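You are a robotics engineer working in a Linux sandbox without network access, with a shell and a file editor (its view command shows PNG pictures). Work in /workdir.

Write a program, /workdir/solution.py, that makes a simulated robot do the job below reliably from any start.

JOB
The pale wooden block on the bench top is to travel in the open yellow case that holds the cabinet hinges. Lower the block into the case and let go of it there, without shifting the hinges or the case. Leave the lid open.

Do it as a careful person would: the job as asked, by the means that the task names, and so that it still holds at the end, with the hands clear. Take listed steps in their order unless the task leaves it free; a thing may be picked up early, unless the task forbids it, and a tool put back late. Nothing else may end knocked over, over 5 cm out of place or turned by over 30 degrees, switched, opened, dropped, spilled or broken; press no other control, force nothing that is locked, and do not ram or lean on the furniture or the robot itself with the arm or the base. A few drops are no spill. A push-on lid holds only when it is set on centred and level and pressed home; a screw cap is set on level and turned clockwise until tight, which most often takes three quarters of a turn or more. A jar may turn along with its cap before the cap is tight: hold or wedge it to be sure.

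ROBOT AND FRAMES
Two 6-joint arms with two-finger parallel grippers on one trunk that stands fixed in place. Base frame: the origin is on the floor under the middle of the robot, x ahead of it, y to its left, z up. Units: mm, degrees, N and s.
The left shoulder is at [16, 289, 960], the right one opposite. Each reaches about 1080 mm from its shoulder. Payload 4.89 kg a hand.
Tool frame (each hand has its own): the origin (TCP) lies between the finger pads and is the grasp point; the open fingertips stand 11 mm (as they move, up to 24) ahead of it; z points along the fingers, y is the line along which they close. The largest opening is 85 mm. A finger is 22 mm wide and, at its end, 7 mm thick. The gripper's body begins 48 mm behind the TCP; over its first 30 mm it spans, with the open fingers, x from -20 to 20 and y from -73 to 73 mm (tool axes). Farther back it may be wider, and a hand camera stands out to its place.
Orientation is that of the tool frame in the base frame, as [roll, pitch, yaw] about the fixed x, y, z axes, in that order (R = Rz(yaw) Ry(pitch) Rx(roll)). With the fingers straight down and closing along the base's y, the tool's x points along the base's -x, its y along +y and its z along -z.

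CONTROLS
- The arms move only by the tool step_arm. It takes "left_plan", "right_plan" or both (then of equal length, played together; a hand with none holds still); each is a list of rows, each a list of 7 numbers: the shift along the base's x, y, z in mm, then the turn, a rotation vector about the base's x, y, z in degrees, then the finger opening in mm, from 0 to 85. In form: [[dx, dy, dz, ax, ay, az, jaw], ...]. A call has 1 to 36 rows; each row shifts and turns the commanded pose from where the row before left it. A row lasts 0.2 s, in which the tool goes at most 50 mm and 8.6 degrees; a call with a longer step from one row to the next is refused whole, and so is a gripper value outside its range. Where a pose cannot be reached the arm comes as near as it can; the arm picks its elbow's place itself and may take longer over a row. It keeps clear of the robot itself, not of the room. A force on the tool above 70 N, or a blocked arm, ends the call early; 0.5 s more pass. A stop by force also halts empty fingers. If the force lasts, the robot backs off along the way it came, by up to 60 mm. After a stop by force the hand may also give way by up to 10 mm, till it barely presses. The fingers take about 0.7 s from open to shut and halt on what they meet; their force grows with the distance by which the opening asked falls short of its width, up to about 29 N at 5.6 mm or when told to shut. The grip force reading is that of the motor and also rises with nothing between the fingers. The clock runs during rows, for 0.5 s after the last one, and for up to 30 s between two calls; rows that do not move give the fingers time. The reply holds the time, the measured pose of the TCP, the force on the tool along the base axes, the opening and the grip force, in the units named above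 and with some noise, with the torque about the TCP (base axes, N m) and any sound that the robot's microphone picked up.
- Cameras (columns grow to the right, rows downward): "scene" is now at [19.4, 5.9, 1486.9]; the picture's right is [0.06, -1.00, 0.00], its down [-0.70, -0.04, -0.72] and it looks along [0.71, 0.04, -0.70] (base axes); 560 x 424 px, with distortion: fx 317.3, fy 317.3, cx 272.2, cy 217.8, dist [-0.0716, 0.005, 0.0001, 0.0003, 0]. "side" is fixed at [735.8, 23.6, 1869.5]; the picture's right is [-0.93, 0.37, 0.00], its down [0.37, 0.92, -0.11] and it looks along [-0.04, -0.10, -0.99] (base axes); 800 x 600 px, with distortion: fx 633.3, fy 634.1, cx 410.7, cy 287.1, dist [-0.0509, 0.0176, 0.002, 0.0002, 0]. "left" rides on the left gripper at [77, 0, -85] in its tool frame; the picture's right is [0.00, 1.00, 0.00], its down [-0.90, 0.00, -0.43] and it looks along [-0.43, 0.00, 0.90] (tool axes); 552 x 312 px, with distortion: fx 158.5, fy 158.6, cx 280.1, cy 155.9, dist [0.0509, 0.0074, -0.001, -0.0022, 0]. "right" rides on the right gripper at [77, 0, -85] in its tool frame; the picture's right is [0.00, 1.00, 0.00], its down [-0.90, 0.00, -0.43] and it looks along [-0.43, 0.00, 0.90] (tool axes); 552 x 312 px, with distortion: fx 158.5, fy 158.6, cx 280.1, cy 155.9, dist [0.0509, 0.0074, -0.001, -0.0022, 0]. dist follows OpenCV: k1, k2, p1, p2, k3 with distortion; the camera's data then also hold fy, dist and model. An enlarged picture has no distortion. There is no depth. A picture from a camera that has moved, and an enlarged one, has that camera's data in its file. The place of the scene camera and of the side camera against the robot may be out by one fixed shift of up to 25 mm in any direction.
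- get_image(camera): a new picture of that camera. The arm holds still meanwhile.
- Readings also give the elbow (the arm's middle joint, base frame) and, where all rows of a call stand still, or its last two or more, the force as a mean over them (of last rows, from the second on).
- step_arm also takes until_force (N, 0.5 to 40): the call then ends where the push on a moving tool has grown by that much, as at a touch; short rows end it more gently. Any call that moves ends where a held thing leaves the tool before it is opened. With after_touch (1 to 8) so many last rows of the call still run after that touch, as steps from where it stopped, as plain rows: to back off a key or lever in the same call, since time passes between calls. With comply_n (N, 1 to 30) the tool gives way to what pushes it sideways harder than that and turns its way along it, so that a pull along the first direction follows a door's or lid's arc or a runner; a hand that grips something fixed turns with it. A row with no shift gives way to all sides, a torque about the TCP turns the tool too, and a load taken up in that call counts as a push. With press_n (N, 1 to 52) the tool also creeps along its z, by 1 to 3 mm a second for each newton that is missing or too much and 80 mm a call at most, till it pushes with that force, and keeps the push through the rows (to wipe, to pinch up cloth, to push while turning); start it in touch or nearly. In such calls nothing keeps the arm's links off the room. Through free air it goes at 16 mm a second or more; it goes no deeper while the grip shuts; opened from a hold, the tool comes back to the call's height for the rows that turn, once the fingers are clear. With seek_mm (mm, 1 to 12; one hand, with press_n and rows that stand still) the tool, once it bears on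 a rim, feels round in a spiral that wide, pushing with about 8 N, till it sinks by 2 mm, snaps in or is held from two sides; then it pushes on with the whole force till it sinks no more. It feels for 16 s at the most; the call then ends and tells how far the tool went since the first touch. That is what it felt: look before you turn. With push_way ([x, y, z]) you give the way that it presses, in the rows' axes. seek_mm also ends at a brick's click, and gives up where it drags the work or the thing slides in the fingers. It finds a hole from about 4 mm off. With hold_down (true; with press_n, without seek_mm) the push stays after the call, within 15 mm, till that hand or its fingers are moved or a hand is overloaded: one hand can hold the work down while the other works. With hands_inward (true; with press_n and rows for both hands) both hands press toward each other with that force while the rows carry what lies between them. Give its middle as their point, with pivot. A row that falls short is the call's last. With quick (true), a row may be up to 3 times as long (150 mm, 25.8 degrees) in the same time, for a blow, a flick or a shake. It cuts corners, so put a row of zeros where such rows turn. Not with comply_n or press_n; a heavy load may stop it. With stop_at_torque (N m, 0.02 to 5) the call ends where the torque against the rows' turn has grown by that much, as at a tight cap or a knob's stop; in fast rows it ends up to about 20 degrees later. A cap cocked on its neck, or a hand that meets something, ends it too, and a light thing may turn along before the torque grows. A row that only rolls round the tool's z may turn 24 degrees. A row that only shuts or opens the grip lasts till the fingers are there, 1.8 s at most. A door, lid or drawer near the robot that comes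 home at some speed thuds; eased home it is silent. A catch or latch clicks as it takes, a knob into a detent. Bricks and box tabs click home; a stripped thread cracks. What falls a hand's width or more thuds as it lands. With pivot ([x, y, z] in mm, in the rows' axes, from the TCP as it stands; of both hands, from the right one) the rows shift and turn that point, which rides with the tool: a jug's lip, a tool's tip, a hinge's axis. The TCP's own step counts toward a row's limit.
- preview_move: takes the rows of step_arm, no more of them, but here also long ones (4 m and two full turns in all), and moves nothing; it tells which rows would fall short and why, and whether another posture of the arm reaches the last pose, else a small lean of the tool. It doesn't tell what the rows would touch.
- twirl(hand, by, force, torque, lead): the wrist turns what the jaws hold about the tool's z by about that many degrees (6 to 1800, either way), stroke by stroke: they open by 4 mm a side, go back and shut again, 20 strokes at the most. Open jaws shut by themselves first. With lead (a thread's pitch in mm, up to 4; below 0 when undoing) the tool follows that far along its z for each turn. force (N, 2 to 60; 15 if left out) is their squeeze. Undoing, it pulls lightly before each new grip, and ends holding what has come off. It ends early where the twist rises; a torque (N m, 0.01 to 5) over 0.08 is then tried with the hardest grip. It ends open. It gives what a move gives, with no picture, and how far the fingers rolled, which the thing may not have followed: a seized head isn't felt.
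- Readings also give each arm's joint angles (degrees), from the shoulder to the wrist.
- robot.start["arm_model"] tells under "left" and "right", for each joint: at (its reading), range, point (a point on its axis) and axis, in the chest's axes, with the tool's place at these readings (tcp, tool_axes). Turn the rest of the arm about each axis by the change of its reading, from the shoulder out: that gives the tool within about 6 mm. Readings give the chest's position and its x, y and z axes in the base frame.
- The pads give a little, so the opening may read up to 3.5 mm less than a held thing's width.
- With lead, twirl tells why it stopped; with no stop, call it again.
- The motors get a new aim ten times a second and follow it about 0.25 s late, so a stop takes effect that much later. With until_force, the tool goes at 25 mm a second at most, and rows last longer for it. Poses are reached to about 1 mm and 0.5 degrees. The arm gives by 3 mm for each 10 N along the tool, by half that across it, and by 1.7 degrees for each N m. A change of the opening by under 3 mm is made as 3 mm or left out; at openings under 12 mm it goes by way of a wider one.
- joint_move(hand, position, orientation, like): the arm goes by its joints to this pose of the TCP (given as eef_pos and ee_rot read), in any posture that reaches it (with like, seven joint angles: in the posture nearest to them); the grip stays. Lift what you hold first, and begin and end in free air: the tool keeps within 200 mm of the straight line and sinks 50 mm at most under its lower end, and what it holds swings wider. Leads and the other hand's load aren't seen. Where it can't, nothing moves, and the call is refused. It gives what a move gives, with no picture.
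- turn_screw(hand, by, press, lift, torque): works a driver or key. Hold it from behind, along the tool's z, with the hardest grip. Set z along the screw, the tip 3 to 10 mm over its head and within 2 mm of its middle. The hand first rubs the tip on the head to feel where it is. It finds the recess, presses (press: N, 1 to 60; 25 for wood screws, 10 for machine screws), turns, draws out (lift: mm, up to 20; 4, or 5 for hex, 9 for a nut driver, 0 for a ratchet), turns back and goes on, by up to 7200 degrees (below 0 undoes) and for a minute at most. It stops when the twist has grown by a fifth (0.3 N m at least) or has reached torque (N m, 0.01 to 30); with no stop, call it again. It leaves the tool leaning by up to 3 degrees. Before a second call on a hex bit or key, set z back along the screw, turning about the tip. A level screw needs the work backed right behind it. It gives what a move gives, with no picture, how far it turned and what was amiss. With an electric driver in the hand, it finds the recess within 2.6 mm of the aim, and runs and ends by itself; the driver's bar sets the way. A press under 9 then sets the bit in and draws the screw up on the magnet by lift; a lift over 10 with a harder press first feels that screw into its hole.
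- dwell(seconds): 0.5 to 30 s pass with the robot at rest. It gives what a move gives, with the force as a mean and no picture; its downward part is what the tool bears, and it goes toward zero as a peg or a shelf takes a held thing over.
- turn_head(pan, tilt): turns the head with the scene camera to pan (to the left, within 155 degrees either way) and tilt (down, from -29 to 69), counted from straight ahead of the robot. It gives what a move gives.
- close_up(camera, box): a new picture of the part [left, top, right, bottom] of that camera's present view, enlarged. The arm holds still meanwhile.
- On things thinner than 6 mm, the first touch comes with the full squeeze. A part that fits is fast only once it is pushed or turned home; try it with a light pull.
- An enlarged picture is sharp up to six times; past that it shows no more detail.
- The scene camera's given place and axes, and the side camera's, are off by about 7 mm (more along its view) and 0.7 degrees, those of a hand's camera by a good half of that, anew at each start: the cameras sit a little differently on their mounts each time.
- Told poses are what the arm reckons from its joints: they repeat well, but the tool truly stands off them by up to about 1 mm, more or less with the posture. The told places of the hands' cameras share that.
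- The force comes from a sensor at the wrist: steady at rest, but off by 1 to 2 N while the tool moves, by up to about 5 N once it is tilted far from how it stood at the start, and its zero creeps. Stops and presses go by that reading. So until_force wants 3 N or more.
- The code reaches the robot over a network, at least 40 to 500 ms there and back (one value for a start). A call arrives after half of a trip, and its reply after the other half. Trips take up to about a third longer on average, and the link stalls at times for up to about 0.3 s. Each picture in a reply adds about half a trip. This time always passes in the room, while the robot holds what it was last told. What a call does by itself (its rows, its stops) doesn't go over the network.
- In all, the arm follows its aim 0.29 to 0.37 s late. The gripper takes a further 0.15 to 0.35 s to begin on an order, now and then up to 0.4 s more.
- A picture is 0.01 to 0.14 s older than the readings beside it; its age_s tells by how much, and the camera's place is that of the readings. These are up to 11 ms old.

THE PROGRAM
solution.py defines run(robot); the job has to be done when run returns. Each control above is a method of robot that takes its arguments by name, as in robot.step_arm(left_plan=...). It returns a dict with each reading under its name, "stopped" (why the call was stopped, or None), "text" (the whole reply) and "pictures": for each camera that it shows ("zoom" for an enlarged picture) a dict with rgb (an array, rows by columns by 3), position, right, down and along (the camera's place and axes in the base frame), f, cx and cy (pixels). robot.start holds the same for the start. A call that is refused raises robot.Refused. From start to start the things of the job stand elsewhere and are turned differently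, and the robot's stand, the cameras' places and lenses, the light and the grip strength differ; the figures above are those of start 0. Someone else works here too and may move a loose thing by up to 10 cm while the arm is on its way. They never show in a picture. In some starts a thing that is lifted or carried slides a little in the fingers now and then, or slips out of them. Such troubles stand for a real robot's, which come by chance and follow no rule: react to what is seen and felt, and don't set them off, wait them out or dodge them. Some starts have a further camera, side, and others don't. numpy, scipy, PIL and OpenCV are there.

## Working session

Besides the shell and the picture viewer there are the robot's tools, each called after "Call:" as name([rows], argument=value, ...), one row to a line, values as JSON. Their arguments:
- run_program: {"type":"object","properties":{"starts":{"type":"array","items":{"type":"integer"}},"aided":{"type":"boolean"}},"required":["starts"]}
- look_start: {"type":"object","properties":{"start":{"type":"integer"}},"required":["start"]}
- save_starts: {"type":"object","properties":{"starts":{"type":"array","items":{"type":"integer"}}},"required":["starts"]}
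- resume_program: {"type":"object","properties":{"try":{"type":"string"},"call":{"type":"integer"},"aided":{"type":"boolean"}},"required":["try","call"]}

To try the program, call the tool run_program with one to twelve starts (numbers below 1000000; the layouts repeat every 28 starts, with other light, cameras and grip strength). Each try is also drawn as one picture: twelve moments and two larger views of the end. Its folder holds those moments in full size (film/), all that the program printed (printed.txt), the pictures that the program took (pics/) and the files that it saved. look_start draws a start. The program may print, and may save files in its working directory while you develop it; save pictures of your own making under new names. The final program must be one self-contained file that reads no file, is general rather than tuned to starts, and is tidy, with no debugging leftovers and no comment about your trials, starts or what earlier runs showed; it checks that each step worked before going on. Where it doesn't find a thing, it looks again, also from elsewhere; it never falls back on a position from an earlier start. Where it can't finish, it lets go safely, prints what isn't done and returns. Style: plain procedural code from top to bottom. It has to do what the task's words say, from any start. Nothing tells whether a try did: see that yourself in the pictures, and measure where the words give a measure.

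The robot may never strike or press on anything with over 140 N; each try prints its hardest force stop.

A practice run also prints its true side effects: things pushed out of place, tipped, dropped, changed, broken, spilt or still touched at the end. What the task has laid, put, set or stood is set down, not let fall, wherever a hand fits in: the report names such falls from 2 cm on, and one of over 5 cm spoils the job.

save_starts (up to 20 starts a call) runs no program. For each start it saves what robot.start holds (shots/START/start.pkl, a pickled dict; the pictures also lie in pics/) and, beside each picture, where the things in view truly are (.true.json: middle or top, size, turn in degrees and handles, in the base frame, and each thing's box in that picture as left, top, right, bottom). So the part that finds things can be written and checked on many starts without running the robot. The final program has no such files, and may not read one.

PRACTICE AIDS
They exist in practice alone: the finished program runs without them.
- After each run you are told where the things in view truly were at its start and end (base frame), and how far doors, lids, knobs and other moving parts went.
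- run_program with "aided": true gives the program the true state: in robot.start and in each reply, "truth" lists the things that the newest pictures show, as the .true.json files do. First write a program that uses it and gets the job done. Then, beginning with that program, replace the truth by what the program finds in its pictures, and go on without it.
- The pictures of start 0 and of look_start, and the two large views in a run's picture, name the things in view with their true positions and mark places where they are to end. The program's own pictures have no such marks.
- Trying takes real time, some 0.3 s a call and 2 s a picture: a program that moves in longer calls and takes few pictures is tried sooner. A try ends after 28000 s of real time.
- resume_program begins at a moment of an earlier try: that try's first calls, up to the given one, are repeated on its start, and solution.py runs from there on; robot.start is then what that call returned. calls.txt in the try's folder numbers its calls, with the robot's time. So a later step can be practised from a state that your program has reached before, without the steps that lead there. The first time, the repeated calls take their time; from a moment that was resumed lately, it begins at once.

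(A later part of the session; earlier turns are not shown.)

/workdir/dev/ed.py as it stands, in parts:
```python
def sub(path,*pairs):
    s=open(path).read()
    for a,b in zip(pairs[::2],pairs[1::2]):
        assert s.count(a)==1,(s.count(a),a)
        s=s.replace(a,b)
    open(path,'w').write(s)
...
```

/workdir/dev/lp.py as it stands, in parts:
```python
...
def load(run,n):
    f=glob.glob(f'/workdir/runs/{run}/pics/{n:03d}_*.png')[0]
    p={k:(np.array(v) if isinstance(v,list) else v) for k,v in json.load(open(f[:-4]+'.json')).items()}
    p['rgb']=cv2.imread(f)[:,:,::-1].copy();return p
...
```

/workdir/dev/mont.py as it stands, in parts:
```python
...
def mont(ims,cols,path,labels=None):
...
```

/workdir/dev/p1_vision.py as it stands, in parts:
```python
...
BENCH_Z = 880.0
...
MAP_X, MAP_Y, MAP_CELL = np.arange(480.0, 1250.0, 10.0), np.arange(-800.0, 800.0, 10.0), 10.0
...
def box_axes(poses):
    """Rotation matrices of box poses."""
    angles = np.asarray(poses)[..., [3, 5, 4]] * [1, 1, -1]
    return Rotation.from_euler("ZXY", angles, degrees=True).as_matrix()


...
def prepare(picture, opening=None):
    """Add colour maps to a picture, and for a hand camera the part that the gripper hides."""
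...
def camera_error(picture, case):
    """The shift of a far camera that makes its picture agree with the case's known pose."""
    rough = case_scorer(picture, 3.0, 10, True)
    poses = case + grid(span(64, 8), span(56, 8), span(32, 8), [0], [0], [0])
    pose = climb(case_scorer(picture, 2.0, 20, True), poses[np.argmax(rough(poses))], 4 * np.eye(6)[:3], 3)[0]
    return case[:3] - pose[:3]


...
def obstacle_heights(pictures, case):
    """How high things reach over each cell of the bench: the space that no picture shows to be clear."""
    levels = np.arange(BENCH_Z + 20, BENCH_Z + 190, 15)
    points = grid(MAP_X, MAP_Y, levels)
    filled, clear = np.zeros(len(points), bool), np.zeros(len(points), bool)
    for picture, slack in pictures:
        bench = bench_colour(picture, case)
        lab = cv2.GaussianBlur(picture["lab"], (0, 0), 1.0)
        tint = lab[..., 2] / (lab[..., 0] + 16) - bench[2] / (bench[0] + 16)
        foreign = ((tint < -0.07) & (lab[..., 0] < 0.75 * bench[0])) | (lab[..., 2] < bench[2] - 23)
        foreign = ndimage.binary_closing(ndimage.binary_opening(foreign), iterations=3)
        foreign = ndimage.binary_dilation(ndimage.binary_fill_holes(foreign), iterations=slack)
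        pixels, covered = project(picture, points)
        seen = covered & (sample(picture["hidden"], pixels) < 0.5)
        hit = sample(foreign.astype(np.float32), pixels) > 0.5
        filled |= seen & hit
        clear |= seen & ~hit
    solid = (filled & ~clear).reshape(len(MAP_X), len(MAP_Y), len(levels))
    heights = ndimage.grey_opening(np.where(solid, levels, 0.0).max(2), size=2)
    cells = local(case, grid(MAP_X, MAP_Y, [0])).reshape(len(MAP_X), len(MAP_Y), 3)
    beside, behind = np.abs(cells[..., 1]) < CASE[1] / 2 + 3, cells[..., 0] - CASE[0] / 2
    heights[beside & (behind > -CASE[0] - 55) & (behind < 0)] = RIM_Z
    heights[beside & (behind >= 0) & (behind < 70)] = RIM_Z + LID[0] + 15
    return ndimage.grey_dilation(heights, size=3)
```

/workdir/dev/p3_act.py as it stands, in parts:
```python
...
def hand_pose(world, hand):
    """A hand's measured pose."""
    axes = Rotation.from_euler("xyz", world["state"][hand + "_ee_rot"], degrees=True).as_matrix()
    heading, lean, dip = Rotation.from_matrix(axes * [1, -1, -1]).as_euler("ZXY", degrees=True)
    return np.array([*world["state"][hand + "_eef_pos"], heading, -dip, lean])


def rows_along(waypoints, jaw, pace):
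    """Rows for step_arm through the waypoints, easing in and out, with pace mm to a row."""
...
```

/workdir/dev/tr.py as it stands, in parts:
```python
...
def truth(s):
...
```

```bash
cd /workdir; cat dev/p3_act.py; cat dev/build.sh dev/log.py dev/lp.py dev/tr.py dev/ed.py
```

```text
# ---------------------------------------------------------------- moving

def hand_pose(world, hand):
    """A hand's measured pose."""
    axes = Rotation.from_euler("xyz", world["state"][hand + "_ee_rot"], degrees=True).as_matrix()
    heading, lean, dip = Rotation.from_matrix(axes * [1, -1, -1]).as_euler("ZXY", degrees=True)
    return np.array([*world["state"][hand + "_eef_pos"], heading, -dip, lean])


def rows_along(waypoints, jaw, pace):
    """Rows for step_arm through the waypoints, easing in and out, with pace mm to a row."""
    waypoints = np.array(waypoints)
    legs = np.diff(waypoints, axis=0)
    effort = np.maximum(np.linalg.norm(legs[:, :3], axis=1) / pace, np.abs(legs[:, 3:]).sum(1) / 7.5) + 1e-6
    shares = np.ones(int(effort.sum()) + 2)
    shares[[0, -1]] = 0.5
    marks = np.r_[0, np.cumsum(shares)] * effort.sum() / shares.sum()
    poses = np.stack([np.interp(marks, np.r_[0, np.cumsum(effort)], column) for column in waypoints.T], 1)
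    axes = tool_axes(poses)
    turns = Rotation.from_matrix(axes[1:] @ axes[:-1].transpose(0, 2, 1)).as_rotvec(degrees=True)
    return np.c_[np.diff(poses[:, :3], axis=0), turns, np.full(len(turns), jaw)].tolist()


def play(world, hand, rows, **options):
    """Run rows on one arm. Tells whether they all ran."""
    for first in range(0, len(rows), 36):
        world["state"] = world["robot"].step_arm(**{hand + "_plan": rows[first:first + 36]}, **options)
        print("   play", hand, np.round(hand_pose(world, hand), 1), [world["state"][hand + k] for k in ("_width", "_ft_force", "_torque")], world["state"]["time_s"], (world["state"]["stopped"] or "")[:110])  # dev
        if world["state"]["stopped"]:
            return False
    return True


def arrived(world, hand, goal, within=3.0):
    """Whether a hand stands at a pose."""
    pose = hand_pose(world, hand)
    turn = Rotation.from_matrix(tool_axes(pose) @ tool_axes(goal).T).magnitude()
    return np.linalg.norm(pose[:3] - goal[:3]) < within and np.degrees(turn) < 2.5


def move(world, hand, goal, pace=30.0, **options):
    """Move a hand straight to a pose. Tells whether it went all the way."""
    arm = world["arms"][hand]
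    waypoints = [unwound(arm, hand_pose(world, hand)), unwound(arm, goal)]
    return play(world, hand, rows_along(waypoints, world["jaw"][hand], pace), **options)


def travel(world, hand, goal, grip=None):
    """Move a hand, and the block if it has a grip on it, round the obstacles. Tells whether it got there."""
    shape, start = HAND_SHAPE, hand_pose(world, hand)
    if grip is not None:
        shape = np.r_[shape, (box_shape(BLOCK["on edge"]) - grip[:3]) @ tool_axes(grip)]
    waypoints = route(world["arms"][hand], world["heights"], start, goal, shape)
    if not play(world, hand, rows_along(waypoints, world["jaw"][hand], 45.0 if grip is None else 30.0)):
        return False
    return arrived(world, hand, goal) or (move(world, hand, goal) and arrived(world, hand, goal, 6.0))


def feel_down(world, hand, goal):
    """Go slowly to a pose and stop at a touch; a stop that doesn't come again was no touch. Tells whether it touched."""
    for _ in range(4):
        before = hand_pose(world, hand)
        if move(world, hand, goal, 10.0, until_force=4.0):
            return False
        after = hand_pose(world, hand)
        if before[2] - after[2] < 2.5 or after[2] - goal[2] < 12 or (world["jaw"][hand] == 0 and not holds(world, hand)):
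            break
    return True


def set_jaw(world, hand, opening):
    """Open or shut a gripper and wait for it."""
    world["jaw"][hand] = opening
    play(world, hand, [[0, 0, 0, 0, 0, 0, opening]] * 2)


def holds(world, hand):
    """Whether the shut fingers stand on something as thick as the block."""
    return world["jaw"][hand] == 0 and world["state"][hand + "_width"] > 30


def rise(world, hand, by=CLEAR_OF_BLOCK):
    """Lift a hand straight up."""
    return move(world, hand, drawn_in(world["arms"][hand], shifted(hand_pose(world, hand), z=by)), 15.0)


def park(world, hand):
    """Take an empty hand back beside the trunk, out of the head's view."""
    goal = np.array([400.0, 540.0 * SIDE[hand], 1260.0, 180.0, 0.0, 0.0])
    world["jaw"][hand] = 85.0
    if not arrived(world, hand, goal, 10.0):
        travel(world, hand, goal)


def work_with(world, hand):
    """Make room for one hand by parking the other."""
    park(world, "right" if hand == "left" else "left")


# ---------------------------------------------------------------- looking

def hand_picture(world, hand):
    """A new picture from a hand's camera, with its place corrected as far as that is known."""
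    picture = world["robot"].get_image(camera=hand)["pictures"][hand]
    position = picture["position"] + world["camera shift"][hand] * picture["right"]
    return prepare(dict(picture, position=position), world["state"][hand + "_width"])


def head_pictures(world, pan):
    """With the arms parked, the head's whole view and enlarged views of the bench in it."""
    robot = world["robot"]
    for hand in SIDE:
        park(world, hand)
    world["state"] = robot.turn_head(pan=pan, tilt=36)
    whole = prepare(robot.get_image(camera="scene")["pictures"]["scene"])
    rows, columns = whole["rgb"].shape[:2]
    enlarged = []
    for side in (270, -230):
        corners = project(whole, grid([620, 1120], [side - 300, side + 300], [BENCH_Z, BENCH_Z + 160]))[0]
        low = np.clip(corners.min(0), 0, [columns - 120, rows - 90])
        high = np.clip(corners.max(0), low + [120, 90], [columns, rows])
        reply = robot.close_up(camera="scene", box=[int(value) for value in (*low, *high)])
        enlarged.append(prepare(reply["pictures"]["zoom"]))
    return whole, enlarged


def view_case(world, guess, back):
    """Look down into the case with the hand that gets there best. Gives the hand, the case and the hinges, or None."""
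    views = []
    for hand, side in SIDE.items():
        wanted = shifted(guess, -back, 140 * side, 1110 - guess[2], yaw=-90 * side, pitch=30)
        pose = drawn_in(world["arms"][hand], wanted)
        views.append((np.linalg.norm(pose - wanted) + 40 * (hand == "right"), hand, pose))
    _, hand, pose = min(views, key=lambda view: view[0])
    work_with(world, hand)
    travel(world, hand, pose)
    picture = hand_picture(world, hand)
    case, score = find_case(picture, guess, 104, 30)
    hinges = find_hinges(picture, case)
    print("case", hand, np.round(guess), np.round(case, 1), round(score, 2), "hinges", len(hinges), hinges[:, 0].min(initial=999))  # dev
    return (case, hinges) if score > 0.25 and len(hinges) else None


def locate_case(world):
    """Find the case and its hinges, and keep the head's pictures, lined up with the case. Tells whether it did."""
    for pan, back in ((4, 45), (-25, 80), (30, 20)):
        whole, enlarged = head_pictures(world, pan)
        guess = spot_case(whole)
        if guess is None:
            continue
        guess[:2] -= camera_error(whole, guess)[:2]
        world["heights"] = obstacle_heights([], guess)
        found = view_case(world, guess, back)
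        if found:
            world["case"], world["hinges"] = found
            error = camera_error(whole, world["case"])
            print("head error", np.round(error))  # dev
            world["head"] = [dict(picture, position=picture["position"] + error) for picture in enlarged]
            world["heights"] = obstacle_heights([], world["case"])
            return True
    return False


def bench_places(world, middle, half_x, half_y):
    """Places on the bench around a middle, outside the case."""
    places = grid(middle[0] + span(half_x, 7), middle[1] + span(half_y, 7), [BENCH_Z])
    inside = local(world["case"], places)
    return places[(np.abs(inside[:, 1]) > CASE[1] / 2 + 15) | (inside[:, 0] < -CASE[0] / 2 - 15)]


def best_stance(picture, places):
    """The block near the places, in the stance that fits best: its pose, its stance and its score."""
    fits = []
    for stance in BLOCK:
        pose, score = find_block(picture, places, stance)
        fits.append((pose, stance, score))
        if score > 0.62:
            break
    return max(fits, key=lambda fit: fit[2] + 0.05 * (fit[1] == "on edge"))


def view_from_above(world, place):
    """A picture of the bench around a place, from high above."""
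    hand = "left" if place[1] > -100 else "right"
    pose = drawn_in(world["arms"][hand], np.array([place[0] + 20, place[1], 1190, 180, 0, 0]), 0)
    pose[4] = -np.degrees(np.arctan2(place[0] + 20 - pose[0], 450))
    work_with(world, hand)
    world["jaw"][hand] = 85.0
    travel(world, hand, drawn_in(world["arms"][hand], pose))
    return hand_picture(world, hand)


def locate_block(world, last_seen):
    """Find the block on the bench and map the things around it. Gives its pose and stance, or None."""
    if last_seen is None:
        places = bench_places(world, [870, 0], 260, 640)
        fits = [find_block(picture, places, "on edge") for picture in world["head"]]
        print("head fits", [(np.round(p), round(s, 2)) for p, s in fits])  # dev
        hints = [pose for pose, score in sorted(fits, key=lambda fit: -fit[1]) if score > 0.4]
    else:
        hints = [last_seen]
    for hint in hints + list(grid([740, 960], [300, -50, -450])):
        picture = view_from_above(world, hint)
        block, stance, score = best_stance(picture, bench_places(world, hint, 150, 220))
        print("above", np.round(hint[:2]), np.round(block, 1), stance, round(score, 2))  # dev
        if score > 0.55:
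            world["heights"] = obstacle_heights([(view, 4) for view in world["head"]] + [(picture, 1)], world["case"])
            np.save(f"heights{world['state']['time_s']:.0f}.npy", world["heights"])  # dev
            return block, stance
    return None


def measure_grip(world, hand, grip):
    """Look at the block in the fingers. Gives the grip as it is now, and the picture."""
    picture, pose = hand_picture(world, hand), hand_pose(world, hand)
    guess = block_in(pose, grip)
    steps = np.array([shifted(guess, x=4), shifted(guess, z=3), shifted(guess, pitch=4)]) - guess
    block, score = fit_held_block(picture, guess, BLOCK["on edge"], steps)
    measured = np.r_[local(block, pose) * [1, 0, 1], 0, pose[4] - block[4], 0]
    print("grip", np.round(measured, 1), round(score, 2))  # dev
    return measured, picture


# ---------------------------------------------------------------- the job

def pick(world, block, stance, failed):
    """Take the block. Gives the hand and its grip, or None."""
    size = BLOCK[stance]
    for _ in range(4):
        grasp = choose_grasp(world, block, stance, failed)
        print("grasp", grasp)  # dev
        if grasp is None:
            return None
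        hand, pose = grasp
        work_with(world, hand)
        world["jaw"][hand] = min(size[1] + 32, 85.0)
        travel(world, hand, drawn_in(world["arms"][hand], shifted(pose, z=110)))
        seen, score = find_block(hand_picture(world, hand), bench_places(world, block, 112, 112), stance)
        print("hover", np.round(seen, 1), round(score, 2))  # dev
        if score < 0.5:
            return None
        steady = np.linalg.norm(seen[:2] - block[:2]) < 15 and abs(half_turn(seen[3] - block[3])) < 6
        block = seen
        grasp = choose_grasp(world, block, stance, failed) if steady else None
        if grasp and grasp[0] == hand and np.cos(np.radians(grasp[1][3] - pose[3])) > 0.9:
            pose = grasp[1]
            break
    else:
        return None

    travel(world, hand, drawn_in(world["arms"][hand], shifted(pose, z=90)))
    touched = feel_down(world, hand, shifted(pose, z=CLEAR_OF_BLOCK))
    if not touched:
        seen, score = find_block(hand_picture(world, hand), bench_places(world, block, 21, 21), stance)
        print("low", np.round(seen, 1), round(score, 2))  # dev
        if score < 0.4 or abs(local(block, seen)[1]) > 7 or abs(half_turn(seen[3] - block[3])) > 7:
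            rise(world, hand)
            return None
        touched = feel_down(world, hand, pose)
    if touched or not arrived(world, hand, pose, 5.0):
        failed.append((hand, pose))
        rise(world, hand, 80)
        return None

    set_jaw(world, hand, 0.0)
    if abs(world["state"][hand + "_width"] - size[1]) > 6:
        failed.append((hand, pose))
        let_go(world, hand, min(size[1] + 32, 85.0))
        return None
    picture, pose = hand_picture(world, hand), hand_pose(world, hand)
    grip = grasp_poses(np.zeros(6), size, pose[4])
    guess = block_in(pose, grip)
    steps = np.array([shifted(guess, x=3), shifted(guess, y=2), shifted(guess, z=2)]) - guess
    seen, score = fit_held_block(picture, guess, size, steps)
    along, across, up = local(guess, seen)
    print("closed", np.round([along, across, up], 1), round(score, 2))  # dev
    world["camera shift"][hand] += across
    rise(world, hand)
    return (hand, grip) if holds(world, hand) else None


def let_go(world, hand, opening):
    """Open the fingers a little and draw them straight up."""
    set_jaw(world, hand, opening)
    set_jaw(world, hand, opening)
    rise(world, hand, 80)


def set_down(world, hand, pose):
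    """Lower the block until it stands and let go. Tells whether it did; if not, the hand is back up."""
    top = hand_pose(world, hand)
    touched = feel_down(world, hand, shifted(pose, z=-10))
    print("set down", touched, np.round(hand_pose(world, hand) - pose, 1))  # dev
    if holds(world, hand) and touched and hand_pose(world, hand)[2] - pose[2] < 5:
        let_go(world, hand, world["state"][hand + "_width"] + 8)
        return True
    move(world, hand, top, 15.0)
    return False


def put_in_case(world, hand, grip):
    """Bring the block along the front wall and stand it in the case. Tells whether it did."""
    seat = seat_in_case(world, hand, grip)
    if seat is None or not travel(world, hand, drawn_in(world["arms"][hand], shifted(seat, x=-215, z=105)), grip):
        return False
    measure_grip(world, hand, grip)
    if not holds(world, hand) or not move(world, hand, raised(world["arms"][hand], seat, CLEAR_OF_RIM)):
        return False
    _, picture = measure_grip(world, hand, grip)
    case, score = find_case(picture, world["case"], 16, 3)
    print("case held", np.round(case, 1), round(score, 2))  # dev
    if score < 0.25 or not holds(world, hand):
        return False
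    world["case"] = case
    seat = seat_in_case(world, hand, grip)
    if seat is None or not move(world, hand, raised(world["arms"][hand], seat, CLEAR_OF_RIM)):
        return False
    return set_down(world, hand, seat)


def run(robot):
    world = {"robot": robot, "state": robot.start, "arms": {hand: arm_geometry(robot.start, hand) for hand in SIDE},
             "jaw": {hand: 85.0 for hand in SIDE}, "camera shift": {hand: 0.0 for hand in SIDE},
             "heights": np.zeros((len(MAP_X), len(MAP_Y)))}
    if not locate_case(world):
        print("Not done: the yellow case with the hinges wasn't found.")
        return
    last_seen, failed = None, []
    for _ in range(6):
        found = locate_block(world, last_seen)
        if found is None:
            print("Not done: the block wasn't found on the bench.")
            return
        last_seen, stance = found
        held = pick(world, last_seen, stance, failed)
        if held is None:
            continue
        hand, grip = held
        if put_in_case(world, hand, grip):
            hand_picture(world, hand)
            park(world, hand)
            print("Done")
            return
        if holds(world, hand):
            rest = choose_rest(world, hand, grip)
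            travel(world, hand, shifted(rest, z=CLEAR_OF_BLOCK), grip)
            set_down(world, hand, rest)
        last_seen, failed = hand_pose(world, hand), []
cd /workdir
cat dev/p1_vision.py dev/p2_plan.py dev/p3_act.py > solution.py
if [ "$1" = final ]; then sed -i '/  # dev$/d' solution.py; fi
python3 -m py_compile solution.py && rm -rf __pycache__
import sys,re
t=open(f'/workdir/runs/{sys.argv[1]}/printed.txt').read()
t=re.sub(r'-?\d\.\d+e[+-]\d+',lambda m:f'{float(m.group()):.1f}',t)
t=re.sub(r'stopped in row (\d+) \(\w+ hand\): the force on the tool changed.*','TOUCH',t).replace('array','').replace('np.float64','')
t=re.sub(r'\n\s+(?=[-\d])',' ',t)
L=[re.sub(r' +',' ',l) for l in t.split('\n')]
if len(sys.argv)>4 and sys.argv[4]=='q': L=[l for l in L if not l.startswith(' play') or 'TOUCH' in l or 'stopped' in l]
else: L=[re.sub(r', \[[^\[\]]*\]\]',']',l) for l in L]
print('\n'.join(l[:190] for l in L[int(sys.argv[2]):int(sys.argv[3])]))
import json,cv2,numpy as np,glob,os,sys
sys.path[:0]=['/workdir/dev','/workdir']
from mont import mont
def load(run,n):
    f=glob.glob(f'/workdir/runs/{run}/pics/{n:03d}_*.png')[0]
    p={k:(np.array(v) if isinstance(v,list) else v) for k,v in json.load(open(f[:-4]+'.json')).items()}
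    p['rgb']=cv2.imread(f)[:,:,::-1].copy();return p
def hm(run,k=0):
    f=sorted(glob.glob(f'/workdir/runs/{run}/heights*.npy'),key=lambda f:int(f.split('heights')[1][:-4]))[k]
    h=np.load(f);im=cv2.applyColorMap(np.clip((h-880)*1.3,0,255).astype('u1'),cv2.COLORMAP_JET)[::-1,::-1,::-1]
    return cv2.resize(im,None,fx=3.5,fy=3.5,interpolation=0)
import pickle,json,glob,numpy as np
def truth(s):
    out={'hinges':[]}
    for f in glob.glob(f'/workdir/shots/{s}/pics/*.true.json'):
        for t in json.load(open(f))['things']:
            if t['name']=='cleat block': out['block']=t
            elif t['name']=='hinge case' and 'top' in t: out['case']=t
            elif t['name']=='cabinet hinge':
                if not any(h['centre']==t['centre'] for h in out['hinges']): out['hinges'].append(t)
            else: out[t['name']]=t
    return out
if __name__=='__main__':
  names=set()
  for s in range(40):
    d=pickle.load(open(f'shots/{s}/start.pkl','rb'));t=truth(s);names|=set(t)
    c=np.array(t['case']['top'])
    print(s,'B',t['block']['centre'],t['block']['yaw'],'C',t['case']['top'],t['case']['yaw'],'V',t.get('vise handle',{}).get('pivot'),'side' in d['pictures'],d['pictures']['scene']['f'],d['pictures']['left']['f'],d['pictures']['scene']['rgb'].shape[:2],d['pictures']['left']['rgb'].shape[:2],d['left_ee_rot'],[(int(h['centre'][0]-c[0]),int(h['centre'][1]-c[1]),int(h['yaw'])) for h in t['hinges']])
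  print(names)
  for s in range(40):
    t=truth(s)
    for k in t:
      if 'lid' in k: print(s,t[k],t['case']['top']);break
def sub(path,*pairs):
    s=open(path).read()
    for a,b in zip(pairs[::2],pairs[1::2]):
        assert s.count(a)==1,(s.count(a),a)
        s=s.replace(a,b)
    open(path,'w').write(s)
def between(path,a,b,new):
    s=open(path).read();i=s.index(a);j=s.index(b,i) if b else len(s)
    open(path,'w').write(s[:i]+new+s[j:])
```

```bash
cd /workdir; ls runs/006_start17 runs/006_start17/pics | head -80; python3 dev/log.py 006_start17 0 70; head -60 runs/006_start17/calls.txt
```

```text
runs/006_start17:
calls.txt
film
film.png
heights139.npy
heights164.npy
heights197.npy
heights20.npy
heights70.npy
heights98.npy
pics
printed.txt
solution.py

runs/006_start17/pics:
000_left.json
000_left.png
000_right.json
000_right.png
000_scene.json
000_scene.png
000_side.json
000_side.png
005_scene.json
005_scene.png
006_zoom.json
006_zoom.png
007_zoom.json
007_zoom.png
010_left.json
010_left.png
013_left.json
013_left.png
017_left.json
017_left.png
021_left.json
021_left.png
025_left.json
025_left.png
041_left.json
041_left.png
044_left.json
044_left.png
048_left.json
048_left.png
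055_left.json
055_left.png
058_left.json
058_left.png
062_left.json
062_left.png
065_left.json
065_left.png
076_left.json
076_left.png
079_left.json
079_left.png
082_left.json
082_left.png
088_left.json
088_left.png
092_right.json
092_right.png
095_right.json
095_right.png
102_left.json
102_left.png
104_left.json
104_left.png
108_left.json
108_left.png
111_left.json
111_left.png
 play left [ 398.9 539.3 1259.9 179.8 -0.2 0.2] [85.1, [0.0, 0.0, -0.2]] 2.8 
 play right [ 399.9 -540.2 1260.6 -180.0 -0.1 -0.1] [85.1, [-0.1, -0.2, -0.3]] 5.7 
 play left [ 878.4 117.6 1109.9 -90.1 30.1 -0.2] [85.1, [0.0, 1.4, -0.2]] 12.7 
case left [952. -32. 922. 0. 0. 0.] [ 965.0 -39.5 922.5 0.2 0.0 0.0] 0.48 hinges 2011 -24.0
head error [ 14. -8. -19.]
head fits [(([1040., 238., 915., 10., 0., 0.]), 0.76), (([1118., -506., 915., 108., 0., 0.]), 0.3)]
 play left [ 817.9 282.6 1191.2 -180.0 -28.3 0.4] [85.1, [0.3, -0.4, -0.2]] 19.9 
above [1040. 238.] [1019. 242.5 915. 9. 0. 0. ] on edge 0.68
grasp ('left', ([1019. , 242.5, 941. , 9. , 35. , 0. ]))
 play left [ 942. 256.9 1129.3 9. 35. -0. ] [70.3, [0.3, -1.1, -0.2]] 28.7 
 play left [1019.4 242.3 1051. 9.1 34.9 0. ] [70.3, [1.1, -1.3, -0.1]] 30.2 
hover [1031. 239. 915. 10. 0. 0.] 0.79
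 play left [1025.9 240.7 1031.4 16.8 40.1 17.8] [70.3, [0.5, -1.9, 0.5]] 33.1 
 play left [1031. 238.8 985.5 16.8 40. 17.9] [70.3, [0.6, -1.9, 0.4]] 35.9 
low [1030.5 239. 915. 10. 0. 0. ] 0.79
 play left [1031. 238.6 941.3 17.2 40.1 18.2] [70.3, [0.4, -1.7, 0.5]] 39.0 
 play left [1031.1 237.5 944.3 17.2 40.4 18.2] [38.0, [1.1, -3.0, 4.3]] 41.8 
closed [ 0.2 -2.4 0.8] 0.62
 play left [1031.3 238.1 986.1 17.2 40.3 18.3] [38.0, [0.0, -1.5, -2.4]] 44.1 
 play left [ 969.5 249.2 1189.2 21.6 40.3 17.9] [38.0, [0.4, -2.1, -2.0]] 46.8 
 play left [ 968. 249.3 1189.5 22.4 40.5 17.7] [38.0, [0.5, -1.9, -1.7]] 48.1 
 play left [ 965.1 250.2 1185.8 24.8 40.8 17.6] [38.0, [0.6, -1.8, -1.8]] 49.4 
 play left [ 964. 250.3 1185.3 25.6 40.8 17.5] [38.0, [0.6, -1.6, -1.6]] 50.4 
 play left [959.3 200.1 985.4 15.1 40.5 0. ] [38.0, [0.4, -0.7, -1.9]] 53.0 
 play left [960.7 200.5 941.8 15.2 40.6 0.1] [38.0, [0.8, -1.2, -1.5]] 56.1 TOUCH
set down True [0.7 0. 0.8 0.2 0.2 0.1]
 play left [960.3 200.7 941.9 15.1 40.0 0.2] [46.5, [0.5, -1.3, 0.2]] 58.0 
 play left [960.3 200.6 941.9 15.1 40.1 0.2] [46.5, [0.5, -1.2, 0.2]] 59.3 
 play left [960.4 200.4 1021.1 15.1 40.0 0.2] [46.5, [0.4, -1.0, 0.0]] 61.5 
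 play left [ 804.4 241.7 1192.1 179.7 -20.9 -0.1] [85.1, [0.7, 0.1, 0.1]] 69.6 
above [960. 200.] [950.4 198.4 915. 14. 0. 0. ] on edge 0.69
grasp ('left', ([950.4, 198.4, 941. , 14. , 35. , 0. ]))
 play left [ 949.7 199.1 1050.1 14.1 34.9 -0.2] [70.3, [0.6, -0.9, 0.1]] 78.2 
hover [961.4 199.9 915. 15. 0. 0. ] 0.75
 play left [ 961.2 200.3 1031.6 21.9 35.1 -0. ] [70.3, [0.6, -1.0, 0.1]] 81.0 
 play left [961.7 200.3 986.1 22.0 35.0 0.1] [70.3, [0.4, -0.5, 0.2]] 83.7 
low [960.9 200.4 915. 15.5 0. 0. ] 0.57
 play left [ 961.0 199.4 948.0 21.9 34.9 -0.2] [70.3, [0.5, -0.9, 1.6]] 86.9 TOUCH
 play left [ 961. 199.1 1028.5 21.9 35. 0. ] [70.3, [0.6, -1.3, 0.0]] 89.2 
 play left [ 783.3 244.4 1189.3 -179.7 -20.2 0. ] [85.1, [0.3, -0.7, 0.3]] 97.3 
 play left [ 805. 239.2 1189.8 -179.7 -20.3 0. ] [85.1, [0.2, -0.2, 0.1]] 98.4 
above [950. 198.] [950.4 197.9 915. 14.5 0. 0. ] on edge 0.69
grasp ('left', ([950.4, 197.9, 941. , 14.5, 10. , 0. ]))
 play left [925.5 203.9 1049.4 14.5 10.1 0.2] [70.3, [0.1, -0.4, 0.0]] 106.0 
hover [960.9 199.4 915. 15.5 0. 0. ] 0.78
 play left [ 951.0 201.7 1031.7 22.2 14.8 -0.3] [70.3, [0.1, -0.2, -0.4]] 109.1 
 play left [960.4 199.8 986.2 22.6 14.9 0. ] [70.3, [0.2, -0.4, -0.1]] 111.9 
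low [960.4 200.4 915. 15.5 0. 0. ] 0.73
 play left [961.1 199. 940.9 22.6 15. 0. ] [70.3, [0.3, -0.5, 0.0]] 115.0 
 play left [961.1 199.0 941.2 22.7 15.1 0.3] [38.0, [-0.2, -0.1, 0.2]] 117.6 
closed [-0.4 -0.3 -2.4] 0.59
 play left [961.5 199.0 984.9 22.7 15.0 0.2] [38.0, [-0.1, -0.7, -2.2]] 119.9 
 play left [860.1 200.0 987.1 15.2 15.3 0.1] [38.0, [0.4, -0.3, -1.8]] 124.3 
 play left [860.2 200.1 941.3 15.2 15.3 0.1] [38.0, [0.7, -0.3, -1.8]] 127.3 TOUCH
set down True [ 0.2 -0.4 0.3 0.2 0.2 0.1]
 play left [860.2 200.1 941.4 14.7 15.2 0.1] [46.5, [0.4, -0.6, -0.1]] 129.0 
 play left [860.2 200.1 941.4 14.7 15.2 0.1] [46.5, [0.6, -0.6, -0.1]] 130.3 
 play left [859.7 200.4 1021.1 14.7 15.2 0.1] [46.5, [0.5, -0.2, -0.2]] 132.6 
 play left [ 802.4 221.2 1190.1 -179.7 -9.8 -0.1] [85.1, [0.0, -0.4, -0.2]] 138.9 
above [860. 200.] [848.7 196.9 915. 14. 0. 0. ] on edge 0.69
grasp ('left', ([848.7, 196.9, 941. , 14. , 35. , 0. ]))
 play left [ 848.3 197. 1050.8 13.8 34.9 0. ] [70.3, [0.0, -0.9, -0.3]] 146.9 
hover [860.7 199.9 915. 15.5 0. 0. ] 0.73
 play left [ 860.9 200.4 1031.4 15.9 34.9 -0.1] [70.3, [0.9, -0.9, 0.1]] 148.8 
 play left [ 860.8 199.6 986.0 15.3 34.9 -0.1] [70.3, [1.2, -0.5, 0.0]] 151.5 
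low [861.7 199.9 915. 15.5 0. 0. ] 0.57
 play left [860.9 199.5 948.2 15.4 35.2 0.1] [70.3, [0.5, -0.8, 0.1]] 154.7 TOUCH
 play left [861.0 199.6 1028.2 15.4 35.2 0.2] [70.3, [0.7, -0.9, -0.9]] 157.0 
 play left [ 800.5 215.7 1189.3 -179.9 -8.4 -0.1] [85.1, [0.5, 0.1, -0.6]] 164.3 
above [849. 197.] [849.2 196.9 915. 14.5 0. 0. ] on edge 0.7
1 2.8 s step_arm
2 5.7 s step_arm
3 7.0 s turn_head
4 7.2 s get_image
5 7.7 s close_up
6 8.0 s close_up
7 12.7 s step_arm
8 12.9 s get_image
9 19.9 s step_arm
10 20.1 s get_image
11 28.7 s step_arm
12 30.2 s step_arm
13 30.4 s get_image
14 33.1 s step_arm
15 35.9 s step_arm
16 36.1 s get_image
17 39.0 s step_arm
18 41.8 s step_arm
19 42.0 s get_image
20 44.1 s step_arm
21 46.8 s step_arm
22 48.1 s step_arm
23 49.4 s step_arm
24 50.4 s step_arm
25 53.0 s step_arm
26 56.1 s step_arm
27 58.0 s step_arm
28 59.3 s step_arm
29 61.5 s step_arm
30 69.6 s step_arm
31 69.8 s get_image
32 78.2 s step_arm
33 78.4 s get_image
34 81.0 s step_arm
35 83.7 s step_arm
36 84.0 s get_image
37 86.9 s step_arm
38 89.2 s step_arm
39 97.3 s step_arm
40 98.4 s step_arm
41 98.6 s get_image
42 106.0 s step_arm
43 106.2 s get_image
44 109.1 s step_arm
45 111.9 s step_arm
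46 112.1 s get_image
47 115.0 s step_arm
48 117.6 s step_arm
49 117.8 s get_image
50 119.9 s step_arm
51 124.3 s step_arm
52 127.3 s step_arm
53 129.0 s step_arm
54 130.3 s step_arm
55 132.6 s step_arm
56 138.9 s step_arm
57 139.1 s get_image
58 146.9 s step_arm
59 147.1 s get_image
60 148.8 s step_arm
```

View /workdir/start0/pics/000_side.png

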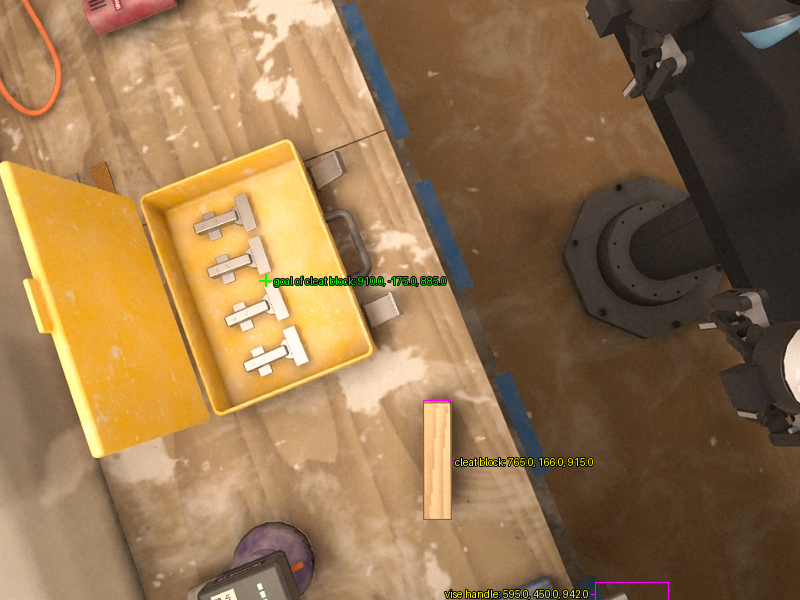

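```bash
cd /workdir; cp solution.py dev/solution_v1.py; cat dev/p1_vision.py dev/p2_plan.py dev/p3_act.py > /tmp/base.py; cat >> /tmp/base.py <<'EOF'

def run(robot):
    np.set_printoptions(suppress=True, precision=1, linewidth=200)
    import pickle
    world = {"robot": robot, "state": robot.start, "jaw": {"left": 0.0}}
    print(list(robot.start))
    a = hand_pose(world, "left")
    way = [a, np.array([969.5, 249.2, 1190, 17.2, 40.3, 18.3]), np.array([750, 100, 1190, 270, 40.3, 0]), np.array([750, 100, 1046, 270, 40.3, 0])]
    rows = rows_along(way, 0.0, 30.0)
    print(len(rows))
    r = robot.preview_move(left_plan=rows[:36]); print(r["text"][:900])
    r = robot.step_arm(left_plan=rows[:36]); print(r["text"][:1200])
EOF
cp /tmp/base.py solution.py
```

```text
(no output)
```

Call:
resume_program(try="006_start17", call=20)

```text
start 17: the program ran to its end; ended at 47 s after 2 calls; force stops 0; side effects: vise block is still touched; picture: runs/007_start17/film.png
truly, at the start (base frame, mm): cleat block middle [1025.0, 243.0, 915.0], turned 10.0 degrees; hinge case top [960.0, -37.0, 885.0], turned -90.0 degrees; hinge case left latch middle [804.0, 76.0, 930.0], turned to 60.0 degrees (shut 0.0, open 60.0); vise handle middle [645.0, 550.0, 942.0], turned to 0.0 degrees (shut 0.0, open 2700.0)
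truly, at the end (base frame, mm): cleat block middle [953.0, 252.0, 1163.0], turned 25.0 degrees; hinge case top [960.0, -37.0, 885.0], turned -90.0 degrees; battery pack middle [1098.0, 363.0, 1020.0], turned -90.0 degrees; palm sander middle [1130.0, 363.0, 942.0], turned -90.0 degrees; hinge case lid middle [1112.0, -37.0, 1084.0], turned to 100.0 degrees (shut 0.0, open 100.0); cabinet hinge middle [988.0, 76.0, 895.0], turned -88.0 degrees; hinge case left latch middle [804.0, 76.0, 930.0], turned to 60.0 degrees (shut 0.0, open 60.0); sander pad middle [1098.0, 363.0, 886.0], turned to 0.0 degrees (shut 0.0, open 360.0); cabinet hinge middle [991.0, 2.0, 895.0], turned -88.0 degrees; hinge case middle [937.0, -37.0, 922.0], turned -90.0 degrees; vise jaw middle [778.0, 550.0, 953.0], slid to 0.0 (shut 0.0, open 45.0); cabinet hinge middle [991.0, -77.0, 895.0], turned -91.0 degrees
truly, parts that move: hinge case left latch turns from 0 (shut) to 60 (open) degrees: 60 at the start, 60 to 60 on the way, 60 at the end; vise handle turns from 0 (shut) to 2700 (open) degrees: 0 at the start, 0 to 0 on the way, 0 at the end; hinge case lid turns from 0 (shut) to 100 (open) degrees: 100 at the start, 100 to 100 on the way, 100 at the end; hinge case right latch turns from 0 (shut) to 60 (open) degrees: 60 at the start, 60 to 60 on the way, 60 at the end; sander pad turns from 0 (shut) to 360 (open) degrees: 0 at the start, 0 to 0 on the way, 0 at the end; vise jaw slides from 0 (shut) to 45 (open) mm: 0 at the start, 0 to 0 on the way, 0 at the end
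['stopped', 'text', 'time_s', 'left_eef_pos', 'left_ee_rot', 'left_ft_force', 'left_torque', 'left_width', 'left_gripper_force', 'left_joint angles', 'left_elbow', 'right_eef_pos', 'right_ee_rot', 'right_ft_force', 'right_torque', 'right_width', 'right_gripper_force', 'right_joint angles', 'right_elbow', "left joints allow a turn about the tool's z of", 'chest position', 'chest axes', 'head pan, tilt', 'pictures', 'arm_model']
50
left hand would fall short: row 10, 11, 12, 13, 14, 15, 16, 17, 18, 19, 20, 21, 22, 23, 24, 25, 26, 27, 28, 29, 30, 31, 32, 33, 34, 35, 36 (row 10: joint 3 at its end (1 is at the shoulder); short by 5.0 mm and 6.0 degrees; no clear posture reaches the last pose from here)
time_s: 47.2
left_eef_pos: [960.2, 246.1, 1188.9]
left_ee_rot: [-157.4, -38.2, 10.6]
left_ft_force: [0.4, -2.3, -1.8]
left_torque: [0.29, 0.01, 0.08]
left_width: 38.0
left_gripper_force: 24.4
left_joint angles: [11.2, 63.5, 0.0, 1.1, 92.7, 124.6, -159.3]
left_elbow: [431.9, 339.0, 1149.0]
left hand out of reach, approached as far as the arm can: row 10 (row 10: joint 3 at its end (1 is at the shoulder); short by 5.0 mm and 6.0 degrees)
right_eef_pos: [400.0, -540.5, 1260.4]
right_ee_rot: [180.0, 0.1, -180.0]
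right_ft_force: [-0.1, 0.0, -0.3]
right_torque: [0.01, -0.02, 0.0]
right_width: 85.1
right_gripper_force: 0.1
right_joint angles: [-41.3, -18.1, 0.0, 87.5, 69.4, 89.9, -41.3]
right_elbow: [-34.9, -326.9, 1363.9]
left joints allow a turn about the tool's z of: [10.0, -330.0]
chest position: [0.1, -0.0, 959.9]
chest axes: [[1.0, 0.0, 0.0], [0.0, 1.0, 0.0], [0.0, 0.0, 1.0]]
head pan, tilt: [4.0, 35.9]
```

```bash
cd /workdir; cp dev/solution_v1.py solution.py; cat dev/t3.py dev/mont.py dev/util.py; ls runs/006_start2/pics runs/006_start26/pics runs/006_start9/pics | grep png | tr '\n' ' '; python3 - <<'EOF'
import pickle,numpy as np
d=pickle.load(open('/workdir/shots/0/start.pkl','rb'))
m=d['arm_model']['left']
for k in m: print(k,m[k])
EOF
```

```text
import sys,time,pickle;sys.path[:0]=['dev','.']
from solution import *
from tr import truth
for s in range(28):
    d=pickle.load(open(f'shots/{s}/start.pkl','rb'));t=truth(s)
    w={'state':d,'arms':{h:arm_geometry(d,h) for h in SIDE},'case':np.r_[t['case']['top'][:2],922.5,0,0,0],'hinges':grid([-19],span(150,10),[0])}
    p=prepare(d['pictures']['scene']);g=spot_case(p);g2=g.copy();g2[:2]-=camera_error(p,g)[:2];e=camera_error(p,w['case'])
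    w['heights']=obstacle_heights([],w['case'])
    b=np.r_[t['block']['centre'],t['block']['yaw'],0,0];t0=time.time()
    h,q=choose_grasp(w,b,'on edge',[]);grip=grasp_poses(np.zeros(6),BLOCK['on edge'],q[4]);seat=seat_in_case(w,h,grip)
    o=''
    if seat is None:
        r=choose_rest(w,h,grip);o=f'rest {r.round()} -> {choose_grasp(w,block_in(r,grip),"on edge",[])}'
    print(s,(g2-w['case'])[[0,1,3]].round(),e.round(),h,q[3:].round(),None if seat is None else (seat-w['case'])[:2].round(),o,f'{time.time()-t0:.1f}')
a=w['arms']['left'];print(posture(a,hand_pose(w,'left')),d['left_joint angles'],posture(w['arms']['right'],hand_pose(w,'right')),d['right_joint angles'])
print(posture(a,np.array([855.2,-14.4,947.8,270,30.2,0])))
import sys,pickle,numpy as np,cv2
def mont(ims,cols,path,labels=None):
    h=max(i.shape[0] for i in ims);w=max(i.shape[1] for i in ims)
    rows=(len(ims)+cols-1)//cols
    M=np.zeros((rows*h,cols*w,3),np.uint8)
    for k,i in enumerate(ims):
        i=np.ascontiguousarray(i).copy()
        if i.ndim==2: i=np.dstack([i]*3)
        if labels: cv2.putText(i,str(labels[k]),(4,18),0,0.6,(0,255,0),2)
        M[k//cols*h:k//cols*h+i.shape[0],k%cols*w:k%cols*w+i.shape[1]]=i
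    cv2.imwrite(path,M[:,:,::-1])
if __name__=='__main__':
    cam=sys.argv[1];ss=range(int(sys.argv[2]),int(sys.argv[3]))
    ims=[pickle.load(open(f'shots/{s}/start.pkl','rb'))['pictures'][cam]['rgb'] for s in ss]
    mont(ims,3,sys.argv[4],list(ss))
import numpy as np,cv2,pickle
from scipy.spatial.transform import Rotation as Rot
def project(p,P):
    d=np.asarray(P,float)-p['position'];z=d@p['along'];x=d@p['right']/z;y=d@p['down']/z
    k1,k2,p1,p2,k3=p.get('dist',np.zeros(5));r=x*x+y*y;s=1+r*(k1+r*(k2+r*k3))
    return np.stack([p['cx']+p['f']*(x*s+2*p1*x*y+p2*(r+2*x*x)),p['cy']+p.get('fy',p['f'])*(y*s+p1*(r+2*y*y)+2*p2*x*y)],-1)
def plane(p,o,a,b,A,B,sc,grid=20):
    u,v=np.meshgrid(np.arange(A[0],A[1],1/sc),np.arange(B[0],B[1],1/sc))
    uv=project(p,np.array(o)+u[...,None]*np.array(a)+v[...,None]*np.array(b)).astype('f4')
    im=cv2.remap(p['rgb'],uv[...,0],uv[...,1],cv2.INTER_CUBIC)
    if grid:
        o=im.copy()
        for g in range(-1000,1000,grid):
            x=int((g-A[0])*sc);y=int((g-B[0])*sc)
            cv2.line(o,(x,0),(x,5000),(0,255,255),1);cv2.line(o,(0,y),(5000,y),(0,255,255),1)
        im=cv2.addWeighted(im,.7,o,.3,0)
        for g in range(-1000,1000,grid*2):
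            x=int((g-A[0])*sc);y=int((g-B[0])*sc)
            cv2.putText(im,str(g),(x,12),0,.4,(255,0,0),1);cv2.putText(im,str(g),(0,y),0,.4,(255,0,0),1)
    return im
000_left.png 000_right.png 000_scene.png 000_side.png 005_scene.png 006_zoom.png 007_zoom.png 010_left.png 013_left.png 016_left.png 019_left.png 023_left.png 036_left.png 039_left.png 042_left.png 046_left.png 057_left.png 060_left.png 063_left.png 067_left.png 077_left.png 079_left.png 083_left.png 087_left.png 097_left.png 099_left.png 103_left.png 106_left.png 116_left.png 118_left.png 122_left.png 125_left.png 000_left.png 000_right.png 000_scene.png 000_side.png 005_scene.png 006_zoom.png 007_zoom.png 010_right.png 014_left.png 017_left.png 021_left.png 025_left.png 035_left.png 039_right.png 043_right.png 054_left.png 059_right.png 063_right.png 067_right.png 071_right.png 073_right.png 080_right.png 000_left.png 000_right.png 000_scene.png 000_side.png 005_scene.png 006_zoom.png 007_zoom.png 010_left.png 013_left.png 015_left.png 018_left.png 021_left.png 026_left.png 030_left.png 032_left.png 049_left.png 052_left.png 055_left.png 059_left.png 065_left.png 067_left.png 082_left.png 084_left.png 088_left.png 094_left.png 097_left.png 100_left.png 106_left.png 110_right.png 113_right.png 120_left.png 124_right.png 128_right.png at [18.59, -3.48, 0.0, 81.08, 77.67, 90.0, 18.56]
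range [[-170.0, 170.0], [-95.0, 112.0], [0.0, 0.0], [2.0, 164.0], [-66.0, 273.0], [-170.0, 170.0], [-175.0, 175.0]]
point [[60.0, 420.0, 0.0], [16.0, 289.2, 0.0], [16.0, 289.2, 0.0], [33.4, 421.6, 424.2], [396.3, 299.5, 508.3], [355.8, 179.2, 508.3], [450.7, 147.3, 408.5]]
axis [[0.0, 0.0, -1.0], [0.3187, 0.9478, 0.0], [0.0, 0.0, 0.0], [0.3187, 0.9478, 0.0], [-0.3187, -0.9478, 0.0], [0.9478, -0.3187, 0.001], [-0.001, 0.0003, 1.0]]
slides [False, False, False, False, False, False, False]
tcp [450.8, 147.2, 266.4]
tool_axes [[-1.0, 0.0004, -0.001], [0.0004, 1.0, -0.0003], [0.001, -0.0003, -1.0]]
```

```bash
cd /workdir; python3 - <<'EOF'
import sys;sys.path[:0]=['dev']
from ed import *
sub('dev/p1_vision.py','''    heights = ndimage.grey_opening(np.where(solid, levels, 0.0).max(2), size=2)
''','''    standing = ndimage.binary_opening(solid[..., 1], np.ones((2, 2)))
    heights = ndimage.grey_opening(np.where(solid & standing[..., None], levels, BENCH_Z).max(2), size=2)
''')
EOF
sh dev/build.sh; cat > dev/t4.py <<'EOF'
import sys;sys.path[:0]=['dev','.']
from solution import *
from lp import *
from tr import truth
ims=[]
for s,n in ((17,13),(26,14),(2,13),(9,13)):
    r=f'006_start{s}';t=truth(s);case=np.r_[t['case']['top'][:2],922.5,0,0,0]
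    e=camera_error(prepare(load(r,5)),case)
    head=[prepare(dict(load(r,k),position=load(r,k)['position']+e)) for k in (6,7)]
    ab=prepare(load(r,n),85)
    h=obstacle_heights([(v,4) for v in head]+[(ab,1)],case)
    im=cv2.applyColorMap(np.clip((h-880)*1.3,0,255).astype('u1'),cv2.COLORMAP_JET)[::-1,::-1,::-1]
    im=cv2.resize(im,None,fx=3.5,fy=3.5,interpolation=0).copy()
    px=lambda P:np.stack([(MAP_Y[-1]+5-P[...,1])*.35,(MAP_X[-1]+5-P[...,0])*.35],-1).astype('i4')
    b=np.r_[t['block']['centre'],t['block']['yaw'],0,0]
    cv2.polylines(im,[px(b[:3]+np.array([[80,19,0],[80,-19,0],[-80,-19,0],[-80,19,0]])@box_axes(b).T)],True,(255,255,255))
    cv2.circle(im,tuple(int(v) for v in px(case[:2]+[138,400])),int(58*.35),(255,255,255))
    ims+=[im,cv2.resize(head[0]['rgb'],(460,270)),cv2.resize(ab['rgb'],(478,270))]
mont(ims,3,'dev/a.png')
EOF
python3 dev/t4.py
```

```text
(no output)
```

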